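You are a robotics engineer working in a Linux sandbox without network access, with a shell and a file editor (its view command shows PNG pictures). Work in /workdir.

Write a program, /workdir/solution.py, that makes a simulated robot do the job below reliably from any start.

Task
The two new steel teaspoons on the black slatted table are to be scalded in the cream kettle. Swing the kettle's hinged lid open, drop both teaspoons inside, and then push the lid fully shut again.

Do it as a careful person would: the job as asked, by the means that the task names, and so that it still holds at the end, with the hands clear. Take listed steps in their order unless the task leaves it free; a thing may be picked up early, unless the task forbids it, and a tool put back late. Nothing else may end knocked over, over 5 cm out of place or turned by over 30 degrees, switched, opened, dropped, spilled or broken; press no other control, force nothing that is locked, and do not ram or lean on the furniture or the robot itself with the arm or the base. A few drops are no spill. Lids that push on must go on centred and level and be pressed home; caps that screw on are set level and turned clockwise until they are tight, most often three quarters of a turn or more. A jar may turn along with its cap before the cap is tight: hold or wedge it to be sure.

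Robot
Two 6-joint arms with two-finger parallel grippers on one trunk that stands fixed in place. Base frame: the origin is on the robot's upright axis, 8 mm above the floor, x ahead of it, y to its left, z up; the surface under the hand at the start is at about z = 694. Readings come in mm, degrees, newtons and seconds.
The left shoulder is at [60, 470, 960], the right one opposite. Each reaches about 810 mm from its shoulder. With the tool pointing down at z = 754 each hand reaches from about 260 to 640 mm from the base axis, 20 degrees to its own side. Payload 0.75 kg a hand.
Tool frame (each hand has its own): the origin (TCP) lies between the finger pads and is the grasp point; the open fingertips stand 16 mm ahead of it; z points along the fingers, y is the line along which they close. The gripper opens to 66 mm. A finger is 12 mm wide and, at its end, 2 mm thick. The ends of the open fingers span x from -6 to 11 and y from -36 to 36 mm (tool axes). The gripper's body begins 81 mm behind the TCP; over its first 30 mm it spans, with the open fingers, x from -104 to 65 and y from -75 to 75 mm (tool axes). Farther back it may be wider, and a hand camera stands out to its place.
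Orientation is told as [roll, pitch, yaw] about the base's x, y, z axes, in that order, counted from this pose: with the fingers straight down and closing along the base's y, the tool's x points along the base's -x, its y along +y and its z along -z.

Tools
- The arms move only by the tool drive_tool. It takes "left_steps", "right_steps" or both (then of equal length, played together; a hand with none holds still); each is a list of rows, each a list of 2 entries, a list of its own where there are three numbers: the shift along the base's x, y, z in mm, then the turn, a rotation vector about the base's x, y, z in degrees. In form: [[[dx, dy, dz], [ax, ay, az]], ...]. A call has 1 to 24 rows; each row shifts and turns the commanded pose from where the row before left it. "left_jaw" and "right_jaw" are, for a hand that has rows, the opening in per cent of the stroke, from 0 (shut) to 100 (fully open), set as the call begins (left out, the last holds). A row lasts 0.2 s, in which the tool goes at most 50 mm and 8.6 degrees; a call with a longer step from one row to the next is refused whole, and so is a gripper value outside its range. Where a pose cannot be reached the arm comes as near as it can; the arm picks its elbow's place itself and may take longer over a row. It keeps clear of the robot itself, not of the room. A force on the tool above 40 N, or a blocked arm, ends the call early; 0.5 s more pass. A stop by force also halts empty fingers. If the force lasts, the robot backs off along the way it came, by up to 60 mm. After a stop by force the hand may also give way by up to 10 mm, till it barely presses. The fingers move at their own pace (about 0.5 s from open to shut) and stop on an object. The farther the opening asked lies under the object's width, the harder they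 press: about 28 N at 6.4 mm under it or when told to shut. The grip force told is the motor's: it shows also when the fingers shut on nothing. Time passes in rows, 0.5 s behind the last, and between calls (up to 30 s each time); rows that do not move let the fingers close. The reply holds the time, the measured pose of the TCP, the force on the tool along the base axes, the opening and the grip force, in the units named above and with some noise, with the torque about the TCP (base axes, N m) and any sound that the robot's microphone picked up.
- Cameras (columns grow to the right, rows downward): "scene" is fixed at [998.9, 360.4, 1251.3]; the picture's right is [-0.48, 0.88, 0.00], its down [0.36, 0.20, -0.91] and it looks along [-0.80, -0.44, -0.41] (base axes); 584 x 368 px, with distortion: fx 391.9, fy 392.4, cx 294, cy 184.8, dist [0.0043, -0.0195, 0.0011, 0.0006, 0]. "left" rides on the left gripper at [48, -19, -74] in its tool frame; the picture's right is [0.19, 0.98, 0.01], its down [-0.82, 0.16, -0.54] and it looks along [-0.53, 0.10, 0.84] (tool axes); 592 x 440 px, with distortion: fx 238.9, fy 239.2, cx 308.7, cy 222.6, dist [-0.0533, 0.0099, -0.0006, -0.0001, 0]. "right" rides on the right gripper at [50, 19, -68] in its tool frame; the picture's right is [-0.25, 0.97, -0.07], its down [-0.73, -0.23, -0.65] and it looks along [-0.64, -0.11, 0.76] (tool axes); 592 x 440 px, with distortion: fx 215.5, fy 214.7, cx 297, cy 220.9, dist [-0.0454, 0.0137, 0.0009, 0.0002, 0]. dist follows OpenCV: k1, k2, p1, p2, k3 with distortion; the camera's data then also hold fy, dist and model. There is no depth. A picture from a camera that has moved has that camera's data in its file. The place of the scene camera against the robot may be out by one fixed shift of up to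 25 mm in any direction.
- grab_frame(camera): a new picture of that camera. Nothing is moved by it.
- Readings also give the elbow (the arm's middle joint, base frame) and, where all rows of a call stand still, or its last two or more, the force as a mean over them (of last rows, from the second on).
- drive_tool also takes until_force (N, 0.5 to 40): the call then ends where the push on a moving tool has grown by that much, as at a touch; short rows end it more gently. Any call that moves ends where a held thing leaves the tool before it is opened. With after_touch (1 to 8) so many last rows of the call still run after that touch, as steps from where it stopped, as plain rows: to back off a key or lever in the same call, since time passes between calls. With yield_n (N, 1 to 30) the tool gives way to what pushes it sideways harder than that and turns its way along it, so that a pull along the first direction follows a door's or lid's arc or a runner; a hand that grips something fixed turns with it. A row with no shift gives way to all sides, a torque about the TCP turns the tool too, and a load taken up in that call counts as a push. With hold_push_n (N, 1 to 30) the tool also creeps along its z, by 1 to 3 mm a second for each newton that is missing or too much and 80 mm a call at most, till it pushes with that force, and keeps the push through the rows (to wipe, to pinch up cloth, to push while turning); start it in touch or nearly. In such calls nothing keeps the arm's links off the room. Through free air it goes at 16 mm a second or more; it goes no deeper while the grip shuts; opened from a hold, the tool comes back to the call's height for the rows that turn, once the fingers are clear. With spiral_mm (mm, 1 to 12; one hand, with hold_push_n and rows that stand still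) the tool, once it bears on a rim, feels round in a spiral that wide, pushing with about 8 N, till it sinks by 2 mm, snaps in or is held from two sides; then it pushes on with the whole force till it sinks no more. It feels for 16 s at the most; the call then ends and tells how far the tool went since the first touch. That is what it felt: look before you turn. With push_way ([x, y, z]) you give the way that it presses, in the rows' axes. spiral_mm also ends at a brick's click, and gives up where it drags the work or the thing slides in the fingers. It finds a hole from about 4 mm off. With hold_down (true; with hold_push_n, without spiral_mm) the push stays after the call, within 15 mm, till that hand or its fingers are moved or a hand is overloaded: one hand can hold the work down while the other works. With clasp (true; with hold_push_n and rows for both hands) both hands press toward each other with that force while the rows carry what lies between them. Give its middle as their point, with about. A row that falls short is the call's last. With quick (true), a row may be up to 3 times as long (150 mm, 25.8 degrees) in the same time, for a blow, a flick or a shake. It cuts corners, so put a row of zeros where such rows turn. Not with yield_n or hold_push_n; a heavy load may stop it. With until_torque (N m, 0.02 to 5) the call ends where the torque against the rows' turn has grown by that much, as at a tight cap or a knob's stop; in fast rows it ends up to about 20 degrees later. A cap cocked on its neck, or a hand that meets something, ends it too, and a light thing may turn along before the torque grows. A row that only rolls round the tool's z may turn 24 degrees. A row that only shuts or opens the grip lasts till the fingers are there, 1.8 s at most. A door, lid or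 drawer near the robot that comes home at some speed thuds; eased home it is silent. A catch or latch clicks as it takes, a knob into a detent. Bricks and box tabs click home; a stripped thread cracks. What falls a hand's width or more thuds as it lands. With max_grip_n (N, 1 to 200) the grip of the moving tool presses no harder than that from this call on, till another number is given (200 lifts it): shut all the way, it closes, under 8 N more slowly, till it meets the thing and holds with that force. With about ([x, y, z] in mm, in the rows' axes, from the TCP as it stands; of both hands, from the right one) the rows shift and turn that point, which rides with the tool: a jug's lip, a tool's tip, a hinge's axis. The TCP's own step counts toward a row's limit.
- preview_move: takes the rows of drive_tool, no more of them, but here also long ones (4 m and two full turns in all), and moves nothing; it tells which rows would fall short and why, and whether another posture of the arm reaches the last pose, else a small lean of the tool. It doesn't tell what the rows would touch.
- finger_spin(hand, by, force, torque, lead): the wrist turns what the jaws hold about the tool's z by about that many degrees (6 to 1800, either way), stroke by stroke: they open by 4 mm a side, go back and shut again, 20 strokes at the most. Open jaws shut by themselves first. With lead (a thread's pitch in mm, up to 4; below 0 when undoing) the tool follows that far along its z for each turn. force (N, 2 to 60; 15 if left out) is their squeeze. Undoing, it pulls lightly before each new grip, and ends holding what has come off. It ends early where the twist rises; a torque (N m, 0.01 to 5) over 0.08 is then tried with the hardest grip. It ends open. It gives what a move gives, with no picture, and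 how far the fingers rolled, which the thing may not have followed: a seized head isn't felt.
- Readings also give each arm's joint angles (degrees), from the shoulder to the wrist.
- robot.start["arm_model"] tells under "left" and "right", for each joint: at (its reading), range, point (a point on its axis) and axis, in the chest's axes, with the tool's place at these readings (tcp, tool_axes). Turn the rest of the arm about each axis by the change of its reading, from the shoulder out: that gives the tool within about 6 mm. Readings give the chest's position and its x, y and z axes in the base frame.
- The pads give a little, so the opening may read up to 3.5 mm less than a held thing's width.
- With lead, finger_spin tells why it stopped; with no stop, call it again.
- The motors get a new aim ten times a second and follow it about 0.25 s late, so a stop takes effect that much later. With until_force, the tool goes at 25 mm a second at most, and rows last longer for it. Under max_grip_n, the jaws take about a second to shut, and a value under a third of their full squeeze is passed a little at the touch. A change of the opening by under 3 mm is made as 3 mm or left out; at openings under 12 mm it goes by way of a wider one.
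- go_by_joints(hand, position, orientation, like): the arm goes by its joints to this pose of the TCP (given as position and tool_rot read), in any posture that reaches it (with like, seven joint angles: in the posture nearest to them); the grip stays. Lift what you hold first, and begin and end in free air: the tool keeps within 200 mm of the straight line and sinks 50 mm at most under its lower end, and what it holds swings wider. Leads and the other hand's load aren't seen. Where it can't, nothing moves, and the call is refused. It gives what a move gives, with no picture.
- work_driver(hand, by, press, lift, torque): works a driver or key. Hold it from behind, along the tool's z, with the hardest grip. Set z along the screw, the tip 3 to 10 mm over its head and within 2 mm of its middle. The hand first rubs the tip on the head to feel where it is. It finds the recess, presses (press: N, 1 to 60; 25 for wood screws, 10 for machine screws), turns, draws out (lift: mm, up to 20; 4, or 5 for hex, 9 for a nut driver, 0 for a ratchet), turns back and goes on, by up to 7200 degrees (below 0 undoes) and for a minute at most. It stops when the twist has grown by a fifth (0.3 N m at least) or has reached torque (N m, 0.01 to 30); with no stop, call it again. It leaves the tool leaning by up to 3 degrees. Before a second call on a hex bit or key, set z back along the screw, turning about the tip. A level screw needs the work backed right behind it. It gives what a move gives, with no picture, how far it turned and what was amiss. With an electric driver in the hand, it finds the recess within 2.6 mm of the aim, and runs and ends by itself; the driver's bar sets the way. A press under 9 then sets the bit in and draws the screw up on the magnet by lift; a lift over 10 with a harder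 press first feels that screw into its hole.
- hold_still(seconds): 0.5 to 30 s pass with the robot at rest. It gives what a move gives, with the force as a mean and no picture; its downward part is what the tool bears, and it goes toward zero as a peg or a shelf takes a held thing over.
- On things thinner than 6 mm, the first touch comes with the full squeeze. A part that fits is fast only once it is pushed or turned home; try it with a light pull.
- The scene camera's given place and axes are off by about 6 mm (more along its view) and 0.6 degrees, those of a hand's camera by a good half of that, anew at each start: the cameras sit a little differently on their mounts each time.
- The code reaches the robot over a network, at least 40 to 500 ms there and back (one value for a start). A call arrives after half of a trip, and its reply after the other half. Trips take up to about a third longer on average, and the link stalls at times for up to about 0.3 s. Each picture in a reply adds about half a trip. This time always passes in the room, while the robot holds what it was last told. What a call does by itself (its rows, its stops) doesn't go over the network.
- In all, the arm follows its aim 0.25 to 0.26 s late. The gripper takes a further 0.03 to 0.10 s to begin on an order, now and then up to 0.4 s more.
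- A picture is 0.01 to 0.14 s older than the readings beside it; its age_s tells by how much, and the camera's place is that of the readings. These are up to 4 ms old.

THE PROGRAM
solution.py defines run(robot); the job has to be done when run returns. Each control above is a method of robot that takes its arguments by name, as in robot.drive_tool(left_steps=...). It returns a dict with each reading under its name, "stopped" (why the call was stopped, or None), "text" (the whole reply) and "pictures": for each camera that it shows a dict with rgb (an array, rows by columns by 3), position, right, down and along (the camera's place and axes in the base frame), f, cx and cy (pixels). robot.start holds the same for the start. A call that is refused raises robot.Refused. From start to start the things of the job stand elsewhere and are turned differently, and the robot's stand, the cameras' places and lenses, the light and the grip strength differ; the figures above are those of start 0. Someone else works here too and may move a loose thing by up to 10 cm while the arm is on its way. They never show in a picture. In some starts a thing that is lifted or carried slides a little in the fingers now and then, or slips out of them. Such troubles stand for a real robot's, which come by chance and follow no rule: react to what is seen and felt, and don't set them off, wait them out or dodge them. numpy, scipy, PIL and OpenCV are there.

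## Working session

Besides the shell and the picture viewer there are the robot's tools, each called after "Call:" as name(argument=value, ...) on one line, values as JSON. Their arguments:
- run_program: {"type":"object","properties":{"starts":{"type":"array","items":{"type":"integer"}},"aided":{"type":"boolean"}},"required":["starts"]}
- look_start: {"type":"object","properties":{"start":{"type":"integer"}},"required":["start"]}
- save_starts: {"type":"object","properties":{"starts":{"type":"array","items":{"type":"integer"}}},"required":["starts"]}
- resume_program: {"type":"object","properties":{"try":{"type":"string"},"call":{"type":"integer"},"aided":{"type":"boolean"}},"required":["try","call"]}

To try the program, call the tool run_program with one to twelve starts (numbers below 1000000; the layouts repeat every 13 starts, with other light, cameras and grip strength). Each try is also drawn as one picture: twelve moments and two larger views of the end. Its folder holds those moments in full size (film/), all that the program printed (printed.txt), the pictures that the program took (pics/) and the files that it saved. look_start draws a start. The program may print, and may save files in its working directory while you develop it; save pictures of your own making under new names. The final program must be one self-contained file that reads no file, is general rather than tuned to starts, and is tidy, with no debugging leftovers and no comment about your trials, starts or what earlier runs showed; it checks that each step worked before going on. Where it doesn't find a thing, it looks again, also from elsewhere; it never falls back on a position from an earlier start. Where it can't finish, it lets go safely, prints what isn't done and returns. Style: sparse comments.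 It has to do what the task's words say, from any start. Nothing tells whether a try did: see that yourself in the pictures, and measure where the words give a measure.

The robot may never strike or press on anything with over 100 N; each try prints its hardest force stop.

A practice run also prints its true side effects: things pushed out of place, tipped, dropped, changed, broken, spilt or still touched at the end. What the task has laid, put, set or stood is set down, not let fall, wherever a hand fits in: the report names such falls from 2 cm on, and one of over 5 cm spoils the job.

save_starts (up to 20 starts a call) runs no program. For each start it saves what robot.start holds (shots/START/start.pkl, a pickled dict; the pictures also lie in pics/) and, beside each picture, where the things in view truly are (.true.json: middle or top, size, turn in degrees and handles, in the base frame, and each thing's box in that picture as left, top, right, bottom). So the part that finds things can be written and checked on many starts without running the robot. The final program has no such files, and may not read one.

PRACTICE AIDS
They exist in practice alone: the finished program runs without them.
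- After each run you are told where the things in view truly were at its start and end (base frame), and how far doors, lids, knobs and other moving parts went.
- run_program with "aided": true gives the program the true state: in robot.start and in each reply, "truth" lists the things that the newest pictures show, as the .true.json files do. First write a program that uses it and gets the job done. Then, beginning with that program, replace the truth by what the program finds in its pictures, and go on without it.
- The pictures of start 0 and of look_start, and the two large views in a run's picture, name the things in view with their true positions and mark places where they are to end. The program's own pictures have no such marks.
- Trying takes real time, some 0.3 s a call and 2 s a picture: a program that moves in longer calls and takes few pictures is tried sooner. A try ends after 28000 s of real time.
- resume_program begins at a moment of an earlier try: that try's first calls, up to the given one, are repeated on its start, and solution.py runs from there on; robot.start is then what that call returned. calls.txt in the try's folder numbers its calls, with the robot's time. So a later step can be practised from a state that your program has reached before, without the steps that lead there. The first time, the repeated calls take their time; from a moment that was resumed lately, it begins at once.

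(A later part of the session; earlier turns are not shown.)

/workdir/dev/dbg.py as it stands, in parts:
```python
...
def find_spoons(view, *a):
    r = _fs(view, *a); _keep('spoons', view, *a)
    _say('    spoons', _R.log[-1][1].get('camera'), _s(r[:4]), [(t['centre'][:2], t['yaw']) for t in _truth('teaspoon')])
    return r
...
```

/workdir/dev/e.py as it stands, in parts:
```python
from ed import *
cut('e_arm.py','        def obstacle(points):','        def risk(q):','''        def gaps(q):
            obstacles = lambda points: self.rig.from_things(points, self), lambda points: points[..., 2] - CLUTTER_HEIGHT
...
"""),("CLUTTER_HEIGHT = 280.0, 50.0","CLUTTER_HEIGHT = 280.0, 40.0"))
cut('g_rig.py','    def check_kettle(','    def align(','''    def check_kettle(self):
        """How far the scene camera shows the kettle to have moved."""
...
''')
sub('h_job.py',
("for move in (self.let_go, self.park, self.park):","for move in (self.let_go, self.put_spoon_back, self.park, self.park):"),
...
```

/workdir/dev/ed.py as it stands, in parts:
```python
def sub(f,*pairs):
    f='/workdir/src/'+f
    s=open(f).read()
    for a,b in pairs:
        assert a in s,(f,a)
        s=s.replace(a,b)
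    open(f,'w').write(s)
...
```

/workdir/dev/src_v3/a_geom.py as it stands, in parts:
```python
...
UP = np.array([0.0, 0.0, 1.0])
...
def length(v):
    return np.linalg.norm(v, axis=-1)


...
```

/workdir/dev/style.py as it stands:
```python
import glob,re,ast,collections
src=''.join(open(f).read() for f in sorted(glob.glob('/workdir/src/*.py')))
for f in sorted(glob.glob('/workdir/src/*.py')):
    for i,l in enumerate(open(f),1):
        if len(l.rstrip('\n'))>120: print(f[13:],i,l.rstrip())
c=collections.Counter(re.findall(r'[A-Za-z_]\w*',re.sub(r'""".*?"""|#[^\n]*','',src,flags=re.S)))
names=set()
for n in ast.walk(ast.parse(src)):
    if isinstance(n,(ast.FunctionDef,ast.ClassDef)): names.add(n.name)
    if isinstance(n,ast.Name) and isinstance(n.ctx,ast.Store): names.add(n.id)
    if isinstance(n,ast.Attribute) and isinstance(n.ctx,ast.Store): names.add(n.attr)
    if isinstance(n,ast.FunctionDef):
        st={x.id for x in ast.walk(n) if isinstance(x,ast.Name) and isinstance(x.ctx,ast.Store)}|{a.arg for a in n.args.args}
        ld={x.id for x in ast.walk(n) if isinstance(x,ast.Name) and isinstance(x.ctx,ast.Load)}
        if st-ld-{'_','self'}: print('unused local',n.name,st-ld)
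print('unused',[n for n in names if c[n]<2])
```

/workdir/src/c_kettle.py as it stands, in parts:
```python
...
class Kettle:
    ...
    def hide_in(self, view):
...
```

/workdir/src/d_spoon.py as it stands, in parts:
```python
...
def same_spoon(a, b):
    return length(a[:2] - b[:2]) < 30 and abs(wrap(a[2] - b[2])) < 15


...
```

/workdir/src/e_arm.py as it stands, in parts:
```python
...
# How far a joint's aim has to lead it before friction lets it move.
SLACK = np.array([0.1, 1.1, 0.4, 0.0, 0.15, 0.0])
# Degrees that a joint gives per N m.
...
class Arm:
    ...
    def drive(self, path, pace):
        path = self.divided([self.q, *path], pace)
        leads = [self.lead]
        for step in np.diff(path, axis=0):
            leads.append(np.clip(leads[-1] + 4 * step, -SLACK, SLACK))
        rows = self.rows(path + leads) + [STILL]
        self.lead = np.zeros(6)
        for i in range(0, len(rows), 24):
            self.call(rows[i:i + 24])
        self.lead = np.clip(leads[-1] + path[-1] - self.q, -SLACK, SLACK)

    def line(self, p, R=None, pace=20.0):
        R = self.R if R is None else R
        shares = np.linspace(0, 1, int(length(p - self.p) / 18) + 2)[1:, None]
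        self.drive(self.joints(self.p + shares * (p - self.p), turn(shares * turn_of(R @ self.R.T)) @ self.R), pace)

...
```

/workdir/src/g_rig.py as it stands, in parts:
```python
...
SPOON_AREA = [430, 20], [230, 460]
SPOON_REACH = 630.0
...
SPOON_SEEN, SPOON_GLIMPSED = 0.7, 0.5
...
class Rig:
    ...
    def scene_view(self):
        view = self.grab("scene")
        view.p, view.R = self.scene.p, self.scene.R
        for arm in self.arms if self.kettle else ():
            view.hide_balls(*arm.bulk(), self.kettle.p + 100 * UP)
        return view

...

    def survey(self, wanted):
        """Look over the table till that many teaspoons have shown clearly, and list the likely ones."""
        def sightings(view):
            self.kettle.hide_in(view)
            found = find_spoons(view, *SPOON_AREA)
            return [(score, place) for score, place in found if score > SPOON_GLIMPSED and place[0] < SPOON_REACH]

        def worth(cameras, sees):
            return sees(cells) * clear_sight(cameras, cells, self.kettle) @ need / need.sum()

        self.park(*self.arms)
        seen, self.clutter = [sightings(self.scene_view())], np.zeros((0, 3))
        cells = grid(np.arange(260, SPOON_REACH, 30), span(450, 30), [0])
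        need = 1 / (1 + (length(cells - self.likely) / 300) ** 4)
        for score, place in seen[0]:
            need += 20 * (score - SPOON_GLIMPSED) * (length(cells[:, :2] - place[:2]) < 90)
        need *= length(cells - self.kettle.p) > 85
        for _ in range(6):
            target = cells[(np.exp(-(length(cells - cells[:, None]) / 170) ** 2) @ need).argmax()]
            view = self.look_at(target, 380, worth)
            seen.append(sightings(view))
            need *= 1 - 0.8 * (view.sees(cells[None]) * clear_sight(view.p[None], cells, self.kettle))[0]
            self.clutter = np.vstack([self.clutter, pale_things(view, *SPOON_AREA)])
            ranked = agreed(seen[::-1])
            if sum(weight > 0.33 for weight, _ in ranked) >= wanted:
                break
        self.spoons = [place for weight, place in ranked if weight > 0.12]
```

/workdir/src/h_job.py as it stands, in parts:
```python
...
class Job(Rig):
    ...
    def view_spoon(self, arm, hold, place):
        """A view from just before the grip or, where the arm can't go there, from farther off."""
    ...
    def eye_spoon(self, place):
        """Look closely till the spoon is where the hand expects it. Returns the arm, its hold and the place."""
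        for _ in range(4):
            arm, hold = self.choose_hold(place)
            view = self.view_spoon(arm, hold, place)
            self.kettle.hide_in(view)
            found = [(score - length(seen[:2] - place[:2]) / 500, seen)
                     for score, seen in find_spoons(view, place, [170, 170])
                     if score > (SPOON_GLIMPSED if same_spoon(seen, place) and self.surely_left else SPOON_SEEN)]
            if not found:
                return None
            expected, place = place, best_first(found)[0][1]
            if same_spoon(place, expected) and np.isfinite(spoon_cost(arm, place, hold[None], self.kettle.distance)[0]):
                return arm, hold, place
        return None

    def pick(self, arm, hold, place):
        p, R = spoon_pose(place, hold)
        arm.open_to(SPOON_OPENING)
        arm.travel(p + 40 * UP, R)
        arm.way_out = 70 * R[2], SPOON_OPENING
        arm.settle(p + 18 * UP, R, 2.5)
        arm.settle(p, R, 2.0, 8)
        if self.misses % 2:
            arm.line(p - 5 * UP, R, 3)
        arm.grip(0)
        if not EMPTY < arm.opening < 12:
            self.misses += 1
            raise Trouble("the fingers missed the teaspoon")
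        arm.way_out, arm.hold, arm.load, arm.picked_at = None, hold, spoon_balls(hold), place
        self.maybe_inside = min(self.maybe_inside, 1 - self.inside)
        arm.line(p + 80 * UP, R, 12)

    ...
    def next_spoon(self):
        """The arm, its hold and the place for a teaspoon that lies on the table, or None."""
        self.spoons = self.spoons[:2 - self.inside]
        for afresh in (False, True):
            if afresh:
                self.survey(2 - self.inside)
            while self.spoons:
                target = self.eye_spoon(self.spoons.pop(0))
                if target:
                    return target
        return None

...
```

```bash
cd /workdir/dev && cp -r ../src src_v4 && python - <<'E'
from ed import *
sub('e_arm.py',("SLACK = np.array([0.1, 1.1, 0.4, 0.0, 0.15, 0.0])","SLACK = np.array([0.12, 1.3, 0.35, 0.0, 0.13, 0.0])"),
 ("        self.lead = np.clip(leads[-1] + path[-1] - self.q, -SLACK, SLACK)\n","        self.lead = leads[-1]\n"))
sub('h_job.py',("        if self.misses % 2:\n            arm.line(p - 5 * UP, R, 3)","        if self.misses % 3 == 2:\n            arm.line(p - 4 * UP, R, 3)"),
 ("                self.survey(2 - self.inside)\n","                self.survey(2 - self.inside, 0.12 if self.surely_left else 0.45)\n"),
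 ("""            found = [(score - length(seen[:2] - place[:2]) / 500, seen)
                     for score, seen in find_spoons(view, place, [170, 170])
                     if score > (SPOON_GLIMPSED if same_spoon(seen, place) and self.surely_left else SPOON_SEEN)]
""","""            found = [(score - length(seen[:2] - place[:2]) / 500, seen)
                     for score, seen in self.spoons_in(view, place, [170, 170])
                     if score > SPOON_SEEN or (same_spoon(seen, place) and self.surely_left)]
"""),
 ("""            view = self.view_spoon(arm, hold, place)
            self.kettle.hide_in(view)
""","""            view = self.view_spoon(arm, hold, place)
"""))
sub('g_rig.py',('''    def survey(self, wanted):
        """Look over the table till that many teaspoons have shown clearly, and list the likely ones."""
        def sightings(view):
            self.kettle.hide_in(view)
            found = find_spoons(view, *SPOON_AREA)
            return [(score, place) for score, place in found if score > SPOON_GLIMPSED and place[0] < SPOON_REACH]

''','''    def spoons_in(self, view, middle, reach):
        self.kettle.hide_in(view)
        found = find_spoons(view, middle, reach)
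        return [(score, place) for score, place in found if score > SPOON_GLIMPSED and place[0] < SPOON_REACH]

    def survey(self, wanted, least=0.12):
        """Look over the table till that many teaspoons have shown clearly, and list the likely ones."""
'''),
("[sightings(self.scene_view())]","[self.spoons_in(self.scene_view(), *SPOON_AREA)]"),
("seen.append(sightings(view))","seen.append(self.spoons_in(view, *SPOON_AREA))"),
("sum(weight > 0.33 for weight, _ in ranked)","sum(weight > max(least, 0.33) for weight, _ in ranked)"),
("if weight > 0.12]","if weight > least]"))
E
./mk.sh dev/dbg.py && python style.py; cat ver.py; cat t58.py
```

```text
unused ['run']
# per try: releases, sounds, tilt, top force reading, last true places of spoons against the kettle
from lib import *
for d in sorted(glob.glob('/workdir/runs/'+sys.argv[1])):
    log=pickle.load(open(d+'/log.pkl','rb')); ev=[]; tilt=0; F=0; prev=log[0][2]; k=None; inside=0; lastT=None
    for i,(n,kw,o) in enumerate(log):
        T=o.get('truth') or []
        tilt=max([tilt]+[t['tilt'] for t in named(T,'kettle')])
        l=named(T,'kettle lid')
        if l: yaw=bearing(np.array(l[0]['axis']))-90; k=np.array(l[0]['pivot'])-HINGE[0]*heading(yaw)
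        sp=[np.array(t['centre'])-k for t in named(T,'teaspoon')] if k is not None else []
        if any(length(s[:2])>70 or s[2]>-60 for s in sp): lastT=i
        inside=max(inside,sum(length(s[:2])<70 and s[2]<-60 for s in sp))
        if o.get('heard'): ev.append(f"{i}:{o['heard']}")
        if 'left_position' in o:
            for h in('left','right'):
                F=max(F,length(o[h+'_wrist_force']))
                if kw.get(h+'_jaw',0)>20 and 1.2<prev[h+'_gripper_width']<12.5: ev.append(f"{i}:{'drop' if o[h+'_position'][2]>850 else 'lay'}({prev[h+'_gripper_width']})")
            prev=o
    print(os.path.basename(d),'tilt',tilt,'F %.0f'%F,'in',inside,'last outside',lastT,'of',len(log),' '.join(ev))
from lib import *
for g in sys.argv[1:]:
    D=[x for d in sorted(glob.glob('/workdir/runs/'+g)) for x in pickle.load(open(d+'/drives.pkl','rb'))]
    print(g,len(D))
    for name,f in (('long',lambda x:x[2]>=28),('mid',lambda x:5<x[2]<28 and length(x[7])>14),('short',lambda x:5<x[2]<28 and length(x[7])<=14),('swing',lambda x:x[2]==5)):
        X=[x for x in D if f(x)]; e=np.array([length(x[8]) for x in X]); s=''
        for j in range(3):
            rev=[(x[5]-x[6])[j]*np.sign((x[5]-x[3])[j]) for x in X if x[4][j]*(x[5]-x[3])[j]<0 and abs((x[5]-x[3])[j])>.4]
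            same=[(x[5]-x[6])[j]*np.sign((x[5]-x[3])[j]) for x in X if x[4][j]*(x[5]-x[3])[j]>0 and abs((x[5]-x[3])[j])>.4]
            s+=f' j{j} rev {np.percentile(rev,[10,50,90])} same {np.percentile(same,[10,50,90])}'
        print(' ',name,len(X),np.percentile(e,[50,90,99]),s)
```

Call:
run_program(starts=[62,63,64,65,66,67,68,69,70,71,72,73], aided=true)

```text
start 62: the program ran to its end; ended at 611 s after 247 calls; force stops 0; side effects: none; picture: runs/025_start62/film.png
truly, at the start (base frame, mm): kettle lid middle [450.0, -201.0, 901.0], turned to -0.0 degrees (shut 0.0, open 82.0); teaspoon middle [370.0, 98.0, 709.0], turned 104.0 degrees; kettle middle [454.0, -174.0, 800.0], turned 82.0 degrees; teaspoon middle [421.0, 276.0, 709.0], turned -101.0 degrees
truly, at the end (base frame, mm): kettle lid middle [446.0, -203.0, 901.0], turned to -0.0 degrees (shut 0.0, open 82.0); teaspoon middle [448.0, -192.0, 766.0], turned -137.0 degrees; kettle middle [451.0, -176.0, 800.0], turned 81.0 degrees; paper cup middle [471.0, -645.0, 758.0], turned -94.0 degrees
truly, parts that move: kettle lid turns from 0 (shut) to 82 (open) degrees: -0 at the start, -0 to 82 on the way, -0 at the end; kettle switch turns from 0 (shut) to 14 (open) degrees: -0 at the start, -0 to -0 on the way, 0 at the end
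[156] stopped in row 5 (left hand): the held thing left the tool

start 63: the program ran to its end; ended at 519 s after 233 calls; force stops 0; side effects: none; picture: runs/025_start63/film.png
truly, at the start (base frame, mm): kettle lid middle [418.0, -246.0, 896.0], turned to -0.0 degrees (shut 0.0, open 82.0); teaspoon middle [388.0, 4.0, 704.0], turned 156.0 degrees; kettle middle [390.0, -247.0, 795.0], turned -176.0 degrees; teaspoon middle [508.0, 23.0, 704.0], turned -98.0 degrees; kettle switch middle [360.0, -152.0, 719.0], turned to -0.0 degrees (shut 0.0, open 14.0)
truly, at the end (base frame, mm): kettle lid middle [416.0, -245.0, 896.0], turned to -0.0 degrees (shut 0.0, open 82.0); kettle middle [388.0, -247.0, 795.0], turned -175.0 degrees; paper cup middle [464.0, -686.0, 753.0], turned -74.0 degrees
truly, parts that move: kettle lid turns from 0 (shut) to 82 (open) degrees: -0 at the start, -0 to 82 on the way, -0 at the end; kettle switch turns from 0 (shut) to 14 (open) degrees: -0 at the start, -0 to -0 on the way, 0 at the end

start 64: the program ran to its end; ended at 394 s after 176 calls; force stops 0; side effects: none; picture: runs/025_start64/film.png
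truly, at the start (base frame, mm): kettle lid middle [409.0, -189.0, 897.0], turned to -0.0 degrees (shut 0.0, open 82.0); teaspoon middle [392.0, 54.0, 706.0], turned -32.0 degrees; kettle middle [409.0, -217.0, 797.0], turned -89.0 degrees; teaspoon middle [353.0, 176.0, 706.0], turned 26.0 degrees; kettle switch middle [313.0, -242.0, 721.0], turned to -0.0 degrees (shut 0.0, open 14.0); paper cup middle [375.0, -591.0, 755.0], turned -105.0 degrees
truly, at the end (base frame, mm): kettle lid middle [409.0, -182.0, 897.0], turned to -0.0 degrees (shut 0.0, open 82.0); teaspoon middle [419.0, -178.0, 726.0], turned 94.0 degrees; kettle middle [410.0, -210.0, 797.0], turned -88.0 degrees; teaspoon middle [405.0, -178.0, 720.0], turned -42.0 degrees; paper cup middle [375.0, -591.0, 755.0], turned -105.0 degrees
truly, parts that move: kettle lid turns from 0 (shut) to 82 (open) degrees: -0 at the start, -0 to 82 on the way, -0 at the end; kettle switch turns from 0 (shut) to 14 (open) degrees: -0 at the start, -0 to -0 on the way, 0 at the end

start 65: the program ran to its end; ended at 667 s after 283 calls; force stops 1, the hardest at 41 N; side effects: none; picture: runs/025_start65/film.png
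truly, at the start (base frame, mm): kettle lid middle [456.0, -113.0, 896.0], turned to -0.0 degrees (shut 0.0, open 82.0); teaspoon middle [457.0, 121.0, 704.0], turned 3.0 degrees; kettle middle [441.0, -90.0, 795.0], turned 123.0 degrees; teaspoon middle [329.0, 269.0, 704.0], turned 35.0 degrees; paper cup middle [473.0, -597.0, 753.0], turned -87.0 degrees; kettle switch middle [509.0, -17.0, 719.0], turned to -0.0 degrees (shut 0.0, open 14.0)
truly, at the end (base frame, mm): kettle lid middle [449.0, -116.0, 896.0], turned to -0.0 degrees (shut 0.0, open 82.0); kettle middle [436.0, -92.0, 795.0], turned 119.0 degrees; paper cup middle [473.0, -597.0, 753.0], turned -87.0 degrees
truly, parts that move: kettle lid turns from 0 (shut) to 82 (open) degrees: -0 at the start, -0 to 82 on the way, -0 at the end; kettle switch turns from 0 (shut) to 14 (open) degrees: -0 at the start, -0 to -0 on the way, 0 at the end
[75] stopped in row 3 (right hand): the force on the tool passed its limit at 41 N (the readings are
[151] stopped in row 5 (left hand): the held thing left the tool
[198] stopped in row 5 (left hand): the held thing left the tool

start 66: the program ran to its end; ended at 471 s after 228 calls; force stops 0; side effects: none; picture: runs/025_start66/film.png
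truly, at the start (base frame, mm): kettle lid middle [367.0, -168.0, 902.0], turned to -0.0 degrees (shut 0.0, open 82.0); teaspoon middle [359.0, 71.0, 710.0], turned -68.0 degrees; kettle middle [391.0, -154.0, 801.0], turned 32.0 degrees; teaspoon middle [365.0, 280.0, 710.0], turned -1.0 degrees; kettle switch middle [462.0, -223.0, 725.0], turned to -0.0 degrees (shut 0.0, open 14.0)
truly, at the end (base frame, mm): kettle lid middle [362.0, -166.0, 902.0], turned to -0.0 degrees (shut 0.0, open 82.0); kettle middle [387.0, -153.0, 801.0], turned 31.0 degrees; paper cup middle [494.0, -580.0, 760.0], turned -51.0 degrees
truly, parts that move: kettle lid turns from 0 (shut) to 82 (open) degrees: -0 at the start, -0 to 82 on the way, -0 at the end; kettle switch turns from 0 (shut) to 14 (open) degrees: -0 at the start, -0 to -0 on the way, 0 at the end

start 67: the program ran to its end; ended at 550 s after 231 calls; force stops 0; side effects: none; picture: runs/025_start67/film.png
truly, at the start (base frame, mm): kettle lid middle [501.0, -285.0, 901.0], turned to -0.0 degrees (shut 0.0, open 82.0); teaspoon middle [417.0, -25.0, 710.0], turned 49.0 degrees; kettle middle [509.0, -258.0, 800.0], turned 75.0 degrees; teaspoon middle [414.0, 162.0, 710.0], turned -50.0 degrees
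truly, at the end (base frame, mm): kettle lid middle [499.0, -294.0, 901.0], turned to -0.0 degrees (shut 0.0, open 82.0); teaspoon middle [500.0, -271.0, 778.0], turned -117.0 degrees; kettle middle [507.0, -267.0, 800.0], turned 74.0 degrees; teaspoon middle [504.0, -308.0, 724.0], turned 35.0 degrees; paper cup middle [408.0, -734.0, 759.0], turned -71.0 degrees
truly, parts that move: kettle lid turns from 0 (shut) to 82 (open) degrees: -0 at the start, -0 to 81.9 on the way, -0 at the end; kettle switch turns from 0 (shut) to 14 (open) degrees: -0 at the start, -0 to -0 on the way, 0 at the end

start 68: the program ran to its end; ended at 411 s after 183 calls; force stops 0; side effects: none; picture: runs/025_start68/film.png
truly, at the start (base frame, mm): kettle lid middle [485.0, -35.0, 903.0], turned to -0.0 degrees (shut 0.0, open 82.0); teaspoon middle [382.0, 187.0, 712.0], turned -56.0 degrees; kettle middle [478.0, -62.0, 802.0], turned -104.0 degrees; teaspoon middle [306.0, 234.0, 712.0], turned -86.0 degrees; paper cup middle [571.0, -572.0, 761.0], turned -92.0 degrees; kettle switch middle [378.0, -62.0, 727.0], turned to -0.0 degrees (shut 0.0, open 14.0)
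truly, at the end (base frame, mm): kettle lid middle [406.0, -7.0, 903.0], turned to -0.0 degrees (shut 0.0, open 82.0); teaspoon middle [425.0, -14.0, 742.0], turned 59.0 degrees; kettle middle [399.0, -34.0, 802.0], turned -103.0 degrees
truly, parts that move: kettle lid turns from 0 (shut) to 82 (open) degrees: -0 at the start, -0 to 82 on the way, -0 at the end; kettle switch turns from 0 (shut) to 14 (open) degrees: -0 at the start, -0 to -0 on the way, 0 at the end

start 69: the program ran to its end; ended at 552 s after 233 calls; force stops 0; side effects: none; picture: runs/025_start69/film.png
truly, at the start (base frame, mm): kettle lid middle [496.0, -257.0, 893.0], turned to -0.0 degrees (shut 0.0, open 82.0); teaspoon middle [365.0, 91.0, 702.0], turned -18.0 degrees; kettle middle [493.0, -229.0, 793.0], turned 97.0 degrees; teaspoon middle [452.0, 241.0, 702.0], turned 119.0 degrees; kettle switch middle [586.0, -193.0, 717.0], turned to -0.0 degrees (shut 0.0, open 14.0); burnt milk pan middle [592.0, -596.0, 744.0], turned -45.0 degrees; oil dish middle [647.0, -314.0, 718.0], turned -63.0 degrees
truly, at the end (base frame, mm): kettle lid middle [495.0, -258.0, 893.0], turned to -0.0 degrees (shut 0.0, open 82.0); teaspoon middle [487.0, -256.0, 720.0], turned 68.0 degrees; kettle middle [493.0, -230.0, 793.0], turned 95.0 degrees; paper cup middle [391.0, -663.0, 751.0], turned -108.0 degrees
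truly, parts that move: kettle lid turns from 0 (shut) to 82 (open) degrees: -0 at the start, -0 to 82 on the way, -0 at the end; kettle switch turns from 0 (shut) to 14 (open) degrees: -0 at the start, -0 to -0 on the way, 0 at the end

start 70: the program ran to its end; ended at 470 s after 199 calls; force stops 0; side effects: none; picture: runs/025_start70/film.png
truly, at the start (base frame, mm): kettle lid middle [488.0, -12.0, 893.0], turned to -0.0 degrees (shut 0.0, open 82.0); teaspoon middle [318.0, 114.0, 702.0], turned -79.0 degrees; kettle middle [488.0, -40.0, 792.0], turned -90.0 degrees; teaspoon middle [382.0, 246.0, 702.0], turned -74.0 degrees; paper cup middle [488.0, -570.0, 751.0], turned -87.0 degrees; kettle switch middle [391.0, -64.0, 717.0], turned to -0.0 degrees (shut 0.0, open 14.0)
truly, at the end (base frame, mm): kettle lid middle [488.0, -9.0, 893.0], turned to -0.0 degrees (shut 0.0, open 82.0); kettle middle [489.0, -37.0, 792.0], turned -86.0 degrees; teaspoon middle [496.0, -17.0, 757.0], turned 79.0 degrees; paper cup middle [488.0, -570.0, 751.0], turned -87.0 degrees
truly, parts that move: kettle lid turns from 0 (shut) to 82 (open) degrees: -0 at the start, -0 to 82 on the way, -0 at the end; kettle switch turns from 0 (shut) to 14 (open) degrees: -0 at the start, -0 to -0 on the way, 0 at the end

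start 71: the program ran to its end; ended at 392 s after 180 calls; force stops 0; side effects: none; picture: runs/025_start71/film.png
truly, at the start (base frame, mm): kettle lid middle [437.0, -203.0, 892.0], turned to -0.0 degrees (shut 0.0, open 82.0); teaspoon middle [435.0, -49.0, 700.0], turned -26.0 degrees; kettle middle [465.0, -210.0, 791.0], turned -14.0 degrees; teaspoon middle [437.0, 118.0, 700.0], turned -42.0 degrees; kettle switch middle [465.0, -310.0, 715.0], turned to -0.0 degrees (shut 0.0, open 14.0)
truly, at the end (base frame, mm): kettle lid middle [444.0, -201.0, 892.0], turned to -0.0 degrees (shut 0.0, open 82.0); kettle middle [470.0, -210.0, 791.0], turned -16.0 degrees; teaspoon middle [451.0, -196.0, 714.0], turned -79.0 degrees; paper cup middle [446.0, -738.0, 749.0], turned -118.0 degrees
truly, parts that move: kettle lid turns from 0 (shut) to 82 (open) degrees: -0 at the start, -0 to 82 on the way, -0 at the end; kettle switch turns from 0 (shut) to 14 (open) degrees: -0 at the start, -0 to -0 on the way, 0 at the end

start 72: the program ran to its end; ended at 1057 s after 516 calls; force stops 8, the hardest at 42 N; side effects: none; picture: runs/025_start72/film.png
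truly, at the start (base frame, mm): kettle lid middle [401.0, -64.0, 899.0], turned to -0.0 degrees (shut 0.0, open 82.0); teaspoon middle [297.0, 100.0, 707.0], turned -11.0 degrees; kettle middle [375.0, -54.0, 798.0], turned 160.0 degrees; teaspoon middle [419.0, 200.0, 707.0], turned -106.0 degrees; kettle switch middle [385.0, 45.0, 722.0], turned to -0.0 degrees (shut 0.0, open 14.0)
truly, at the end (base frame, mm): kettle lid middle [358.0, -44.0, 956.0], turned to 81.8 degrees (shut 0.0, open 82.0); teaspoon middle [297.0, 100.0, 707.0], turned -11.0 degrees; kettle middle [379.0, -49.0, 798.0], turned 165.0 degrees; teaspoon middle [419.0, 200.0, 707.0], turned -106.0 degrees; paper cup middle [379.0, -671.0, 756.0], turned -67.0 degrees
truly, parts that move: kettle lid turns from 0 (shut) to 82 (open) degrees: -0 at the start, -0 to 82 on the way, 81.8 at the end; kettle switch turns from 0 (shut) to 14 (open) degrees: -0 at the start, -0 to -0 on the way, 0 at the end
[98] the lid did not stay open
[164] the lid did not stay open
[366] stopped in row 3 (left hand): the force on the tool passed its limit at 42 N (the readings are 
[382] stopped in row 3 (left hand): the force on the tool passed its limit at 41 N (the readings are 
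[401] stopped in row 2 (left hand): the force on the tool passed its limit at 42 N (the readings are 
[417] stopped in row 2 (left hand): the force on the tool passed its limit at 40 N (the readings are 
[435] stopped in row 5 (left hand): the force on the tool passed its limit at 40 N (the readings are 
[450] stopped in row 4 (left hand): the force on the tool passed its limit at 40 N (the readings are 
[468] stopped in row 5 (left hand): the force on the tool passed its limit at 40 N (the readings are 
[483] Giving up: stopped in row 4 (left hand): the force on the tool passed its limit at 40 N (the re

start 73: the program ran to its end; ended at 496 s after 221 calls; force stops 0; side effects: none; picture: runs/025_start73/film.png
truly, at the start (base frame, mm): kettle lid middle [544.0, -94.0, 905.0], turned to -0.0 degrees (shut 0.0, open 82.0); teaspoon middle [391.0, 62.0, 714.0], turned -35.0 degrees; kettle middle [530.0, -118.0, 804.0], turned -118.0 degrees; teaspoon middle [431.0, 274.0, 714.0], turned 73.0 degrees; kettle switch middle [434.0, -94.0, 728.0], turned to -0.0 degrees (shut 0.0, open 14.0)
truly, at the end (base frame, mm): kettle lid middle [543.0, -95.0, 905.0], turned to -0.0 degrees (shut 0.0, open 82.0); kettle middle [530.0, -120.0, 804.0], turned -116.0 degrees; paper cup middle [490.0, -551.0, 763.0], turned -88.0 degrees
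truly, parts that move: kettle lid turns from 0 (shut) to 82 (open) degrees: -0 at the start, -0 to 82 on the way, -0 at the end; kettle switch turns from 0 (shut) to 14 (open) degrees: -0 at the start, -0 to -0 on the way, 0 at the end
```

```bash
cd /workdir/dev && python ver.py '025_*'; python t58.py '024_*' '025_*' | cut -c1-60; cat ../runs/025_start72/printed.txt | cut -c1-200; cat tr.sh; ./tr.sh 025_start72 30 170 190
```

```text
025_start62 tilt 2 F 30 in 1 last outside 182 of 248 139:thud 139:drop(6.1) 183:thud 183:drop(5.4) 213:click
025_start63 tilt 2 F 29 in 2 last outside 166 of 234 138:thud 138:drop(2.0) 167:thud 167:drop(5.7) 200:click
025_start64 tilt 2 F 28 in 2 last outside 138 of 177 114:thud 114:drop(5.9) 139:thud 139:drop(6.0) 165:click
025_start65 tilt 2 F 38 in 2 last outside 225 of 284 177:thud 177:drop(1.9) 226:thud 226:drop(5.3) 252:click
025_start66 tilt 3 F 31 in 2 last outside 163 of 229 140:thud 140:drop(5.9) 164:thud 164:drop(5.7) 195:click
025_start67 tilt 2 F 29 in 2 last outside 154 of 232 134:thud 134:drop(5.4) 155:thud 155:drop(5.8) 191:click
025_start68 tilt 1 F 35 in 2 last outside 139 of 184 119:thud 119:drop(5.6) 140:thud 140:drop(5.6) 171:click
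025_start69 tilt 2 F 30 in 2 last outside 164 of 234 143:thud 143:drop(5.3) 165:thud 165:drop(5.3) 194:click
025_start70 tilt 2 F 34 in 2 last outside 129 of 200 109:thud 109:drop(5.9) 130:drop(5.6) 187:click
025_start71 tilt 1 F 28 in 1 last outside 136 of 181 113:thud 113:drop(1.7) 137:thud 137:drop(5.9) 166:click
025_start72 tilt 19 F 39 in 0 last outside 516 of 517 127:click 190:click 259:click
025_start73 tilt 2 F 38 in 2 last outside 157 of 222 136:thud 136:drop(5.5) 158:thud 158:drop(5.7) 183:click
024_* 818
  long 379 [ 8.74 17.07 31.52]  j0 rev [-0.29  0.22  1.24] s
  mid 177 [ 4.59 11.17 24.77]  j0 rev [-0.26 -0.03  0.06] sa
  short 206 [ 2.72  8.39 29.38]  j0 rev [0.09 0.09 0.09] sam
  swing 51 [3.96 6.28 7.94]  j0 rev [-0.44 -0.07  0.37] same
025_* 1319
  long 666 [13.17 19.29 25.71]  j0 rev [-0.48  0.15  1.07] s
  mid 313 [ 2.89  6.96 27.57]  j0 rev [-0.15 -0.02  0.22] sa
  short 228 [ 2.37  6.75 11.12]  j0 rev [-0.14 -0.09  0.14] 
  swing 112 [ 3.55  6.31 14.99]  j0 rev [-0.47 -0.05  0.75] 
[98] the lid did not stay open
[164] the lid did not stay open
[366] stopped in row 3 (left hand): the force on the tool passed its limit at 42 N (the readings are 
[382] stopped in row 3 (left hand): the force on the tool passed its limit at 41 N (the readings are 
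[401] stopped in row 2 (left hand): the force on the tool passed its limit at 42 N (the readings are 
[417] stopped in row 2 (left hand): the force on the tool passed its limit at 40 N (the readings are 
[435] stopped in row 5 (left hand): the force on the tool passed its limit at 40 N (the readings are 
[450] stopped in row 4 (left hand): the force on the tool passed its limit at 40 N (the readings are 
[468] stopped in row 5 (left hand): the force on the tool passed its limit at 40 N (the readings are 
[483] Giving up: stopped in row 4 (left hand): the force on the tool passed its limit at 40 N (the re
#!/bin/bash
# tr.sh run from to
awk -v a=${2:-0} -v b=${3:-9999} '{n=substr($1,2,length($1)-2)+0; k=$1 $2; if(n>=a&&n<=b&&!($2=="kettle"&&k==last))print; last=k}' /workdir/runs/$1/trace.txt | tr -s ' ' | cut -c1-${4:-130}
[30] learn right [-0.9 0.3 -0.6 3.1 1.8 -4.3] [-0.2 -0.3 -0. ] [ 0. 0. 700.] res [-0.2 0.1 -0. ] -0.2
[30] kettle right (0.20 [400.2 -62. 158. 1. ] 0.00) err [-3.5 2.5] -2.1 true lid -0.0
[30] align right [ 0.5 -0.5 700. ]
[31] kettle scene (0.19 [400.8 -60.5 161.2 0. ] 0.00) err [-3. 4.] 1.1 true lid -0.0
[33] spoons scene ((0.90 [ 414.8 197.2 -107.2]) (0.85 [293.5 107.8 -18.8]) (0.39 [672.4 22. 146. ]) (0.36 [ 514.3 -200.7 15.2])) [([297.0, 100.0], -11.0), ([419.0, 200.0], -106.0)]
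[35] learn left [-0.7 -0.1 0.2 0.3 1.2 -1.1] [-0.2 -0.4 -0. ] [ -1.5 -16.5 683.6] res [ 0.1 -0. -0. ] -2.1
[35] spoons left ((0.78 [ 411.2 207.6 -106. ]) (0.64 [289.1 110.5 -14. ]) (0.57 [ 710. 269.6 -168.5]) (0.34 [648.7 50.7 147.5])) [([297.0, 100.0], -11.0), ([419.0, 200.0], -106.0)]
[35] survey ([ 411.2 207.6 -106. ] [289.1 110.5 -14. ])
[35] > open_lid 
[37] kettle scene (0.20 [401.5 -59. 163.2 1. ] 0.00) err [-2.3 5.5] 3.1 true lid -0.0
[39] learn right [-0.9 0.3 -0.7 3. 1.8 -4.3] [-0.2 -0.4 -0. ] [ 0.5 -0.5 700.4] res [-0. 0.1 -0. ] 0.6
[39] kettle right (0.25 [399.5 -60. 160. -1.5] 0.00) err [-4.3 4.5] -0.1 true lid -0.0
[42] kettle scene (0.19 [401.2 -59.8 162.2 0.5] 0.00) err [-2.5 4.8] 2.1 true lid -0.0
[43] learn right [-0.9 0.3 -0.7 3. 1.8 -4.4] [-0.2 -0.2 -0. ] [ 0.5 -0.5 700.5] res [-0.1 0.1 0.1] 0.5
[43] kettle right (0.11 [401.2 -60.8 161.5 0.2] 0.00) err [-2.5 3.8] 1.4 true lid -0.0
[43] align right [ 0.5 -1.5 700.5]
[44] settle right off [-1.6 -1. 1.8] F [2.2 1. 6. ] w 0.0
[45] kettle scene (0.19 [401.2 -59.5 162.8 0.8] 0.00) err [-2.5 5. ] 2.6 true lid -0.0
[46] learn right [-1. 0.4 -0.8 3.1 1.8 -4.4] [-0.2 -0.2 -0. ] [ 0.5 -1.5 700.6] res [-0.1 -0.1 -0.1] 0.5
[46] kettle right (0.12 [401.5 -60. 160.8 0.5] 0.00) err [-2.3 4.5] 0.6 true lid -0.0
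[46] align right [ 0.8 -2. 700.6]
[47] settle right off [-0.8 0.8 0.5] F [ 0.6 -0.2 6.1] w 0.0
[50] press right True F [-0.6 -0.7 16.6] strained -9 tip [462.9 -80.5 196.5]
[50] > reach_knob left [165. 40. -30.]
[54] kettle scene (0.15 [401. -60. 161.5 0.5] 0.00) err [-2.8 4.5] 1.4 true lid -0.0
[55] learn left [-0.4 0.1 -0.1 0.1 1.3 -0.9] [-0.4 -0.4 -0. ] [ -1.5 -16.5 683.8] res [ 0. -0. -0.2] 5.2
[55] kettle left (0.03 [410. -59.5 160.8 0.5] 0.00) err [6.2 5. ] 0.6 true lid -0.0
[55] align left [ -1.5 -16.5 683.8]
[57] settle left off [ 0.1 -0.8 2.2] F [-5.4 11.8 0.1] w 45.1
[58] kettle scene (0.13 [401.2 -59.8 161.8 1.2] 0.00) err [-2.5 4.8] 1.6 true lid -0.0
[59] learn left [-0.4 0.4 -0.3 0.1 1.3 -0.9] [-0.3 -0.5 -0. ] [ -1.5 -16.5 683.4] res [-0. 0. 0.1] 4.5
[59] kettle left (0.02 [403.2 -58.8 161.5 1.8] 0.00) err [-0.5 5.8] 1.4 true lid -0.0
[59] align left [ -1.5 -16.5 683.4]
[64] settle left off [ 1.4 -1. 8.1] F [ 2.3 -4. 21.4] w 45.1
[65] pinch 18.9
[81] unlatch F [ 3.9 -3.8 -10.5]
[82] > swing left [165. 40. -30.] 5 18.00
[84] drive left off [-4.2 0. 13.2] dq [ 0.3 -0.8 -0.6 -0.1 -0.3 0.7] lid [16.0] [0]
[86] > swing left [165. 40. -30.] 18.00 83.00
[88] drive left off [0.2 1.8 3.8] dq [-0. -0.3 -0.1 0. -0.4 0. ] lid [19.4] [6]
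[89] drive left off [ 2. 0.4 -2.1] dq [-0.2 -0.1 0.5 0.2 -0.1 -0. ] lid [17.8] [13]
[90] drive left off [-1.2 0.5 -0.3] dq [ 0.2 0.1 -0.1 0.4 -0.1 0.2] lid [16.1] [18]
[95] kettle scene (0.16 [411.5 -58. 167.5 3. ] 0.00) err [-1. 8.1] 2.0 true lid 2.9
[98] learn right [-1. 0.4 -0.9 3.1 1.8 -4.4] [-0.2 -0.2 -0. ] [ 0.8 -2. 700.7] res [-0. -0. 0.] 1.4
[98] kettle right (0.24 [409.5 -59.5 165.2 -3.8] 0.00) err [-3. 6.6] -0.3 true lid 2.9
[98] > stand_back 
[99] > open_lid 
[100] kettle scene (0.16 [411.5 -58. 167.5 3. ] 0.00) err [-1. 8.1] 2.0 true lid 2.9
[102] learn right [-0.9 0.4 -0.8 3. 1.8 -4.3] [-0.2 -0.2 -0. ] [ 0.8 -2. 700.7] res [ 0.1 -0.1 0. ] 0.6
[102] kettle right (0.23 [409.2 -59.8 165. -2.8] 0.00) err [-3.2 6.3] -0.5 true lid 2.9
[105] kettle scene (0.16 [410.5 -60.2 166.5 2. ] 0.00) err [-2. 5.8] 1.0 true lid 2.9
[106] learn right [-0.9 0.4 -0.9 3. 1.8 -4.3] [-0.2 -0.2 -0. ] [ 0.8 -2. 700.7] res [-0.1 0.1 0. ] 0.5
[106] kettle right (0.09 [410.2 -60.2 166.5 1.5] 0.00) err [-2.2 5.8] 1.0 true lid 2.9
[106] align right [ 0.5 -2. 700.7]
[108] settle right off [1. 0.9 1.8] F [-17.9 -8.1 0.1] w 0.0
[109] kettle scene (0.16 [410.5 -60.5 166.8 1.8] 0.00) err [-2. 5.6] 1.2 true lid 2.9
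[110] learn right [-1. 0.4 -0.9 3.1 1.8 -4.4] [-0.2 -0.2 -0. ] [ 0.5 -2. 700.8] res [-0.1 -0. -0.2] -0.2
[110] kettle right (0.09 [411.8 -60.5 167. 1.8] 0.00) err [-0.7 5.6] 1.5 true lid 2.9
[110] align right [ 1.8 -2. 700.8]
[111] settle right off [-0.5 -0.5 0.6] F [6. 2.2 7. ] w 0.0
[115] press right True F [-7.2 -4.9 19.4] strained -12 tip [474.7 -75.9 196.6]
[115] > reach_knob left [150. 40. -30.]
[118] kettle scene (0.13 [411.2 -60.2 165.8 2.2] 0.00) err [-1.2 5.8] 0.2 true lid 2.9
[119] learn left [-0.4 0.6 -0.5 0.1 1.3 -0.8] [-0.4 -0.5 -0. ] [ -1.5 -16.5 683.2] res [ 0. 0.1 -0.1] 3.9
[119] kettle left (0.03 [418. -64.5 166.8 4. ] 0.00) err [5.5 1.6] 1.2 true lid 2.9
[119] align left [ -1.5 -16.5 683.2]
[122] settle left off [ 1.2 -0.6 0.4] F [ 0.5 1.9 -7.5] w 45.1
[123] kettle scene (0.12 [411. -60.5 165.8 2. ] 0.00) err [-1.5 5.6] 0.2 true lid 2.9
[124] learn left [-0.4 0.3 -0.3 0.2 1.3 -0.9] [-0.3 -0.5 -0. ] [ -1.5 -16.5 683.4] res [-0. -0. 0.5] -3.7
[124] kettle left (0.02 [414.2 -63.2 167. 2. ] 0.00) err [1.8 2.8] 1.5 true lid 2.9
[124] align left [ -1.5 -16.5 683.4]
[129] settle left off [-5.4 -5.3 8.1] F [ 2.3 -3.8 20.2] w 45.4
[130] pinch 19.2
[146] unlatch F [ -5.2 11.3 -11.4]
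[148] > swing left [150. 40. -30.] 5 18.00
[150] drive left off [-2.2 1.4 13. ] dq [ 0.2 -0.9 -0.2 0.2 -0.5 -0.1] lid [15.5] [0]
[152] > swing left [150. 40. -30.] 18.00 83.00
[154] drive left off [1. 0. 1.] dq [-0.1 -0.2 0.2 0. -0.1 0.6] lid [16.9] [6]
[155] drive left off [ 1.2 -0.3 -2. ] dq [ 0. -0.2 0.7 0.6 -0.4 -0. ] lid [18.7] [12]
[156] drive left off [-0. -0.8 -2.1] dq [0. 0.2 0.2 0.3 0.2 0.2] lid [15.3] [18]
[161] kettle scene (0.15 [ 407.8 -48.2 -183.8 2.5] 0.00) err [-1.5 7. ] 0.3 true lid 2.9
[164] learn right [-1. 0.4 -0.9 3.1 1.8 -4.4] [-0.2 -0.2 -0. ] [ 1.8 -2. 700.9] res [0.2 0.1 0.1] 0.3
[164] kettle right (0.22 [404.8 -49. 175.5 -3.2] 0.00) err [-4.5 6.2] -0.5 true lid 2.9
[164] > stand_back 
[165] > open_lid 
[166] kettle scene (0.15 [ 407.2 -49.5 -183.8 2. ] 0.00) err [-2. 5.7] 0.3 true lid 2.9
[168] learn right [-1. 0.4 -0.9 3.1 1.8 -4.3] [-0.2 -0.2 -0. ] [ 1.8 -2. 701. ] res [-0. -0.1 -0.1] 0.8
[168] kettle right (0.23 [405. -49. 175.5 -3.8] 0.00) err [-4.3 6.2] -0.5 true lid 2.9
```

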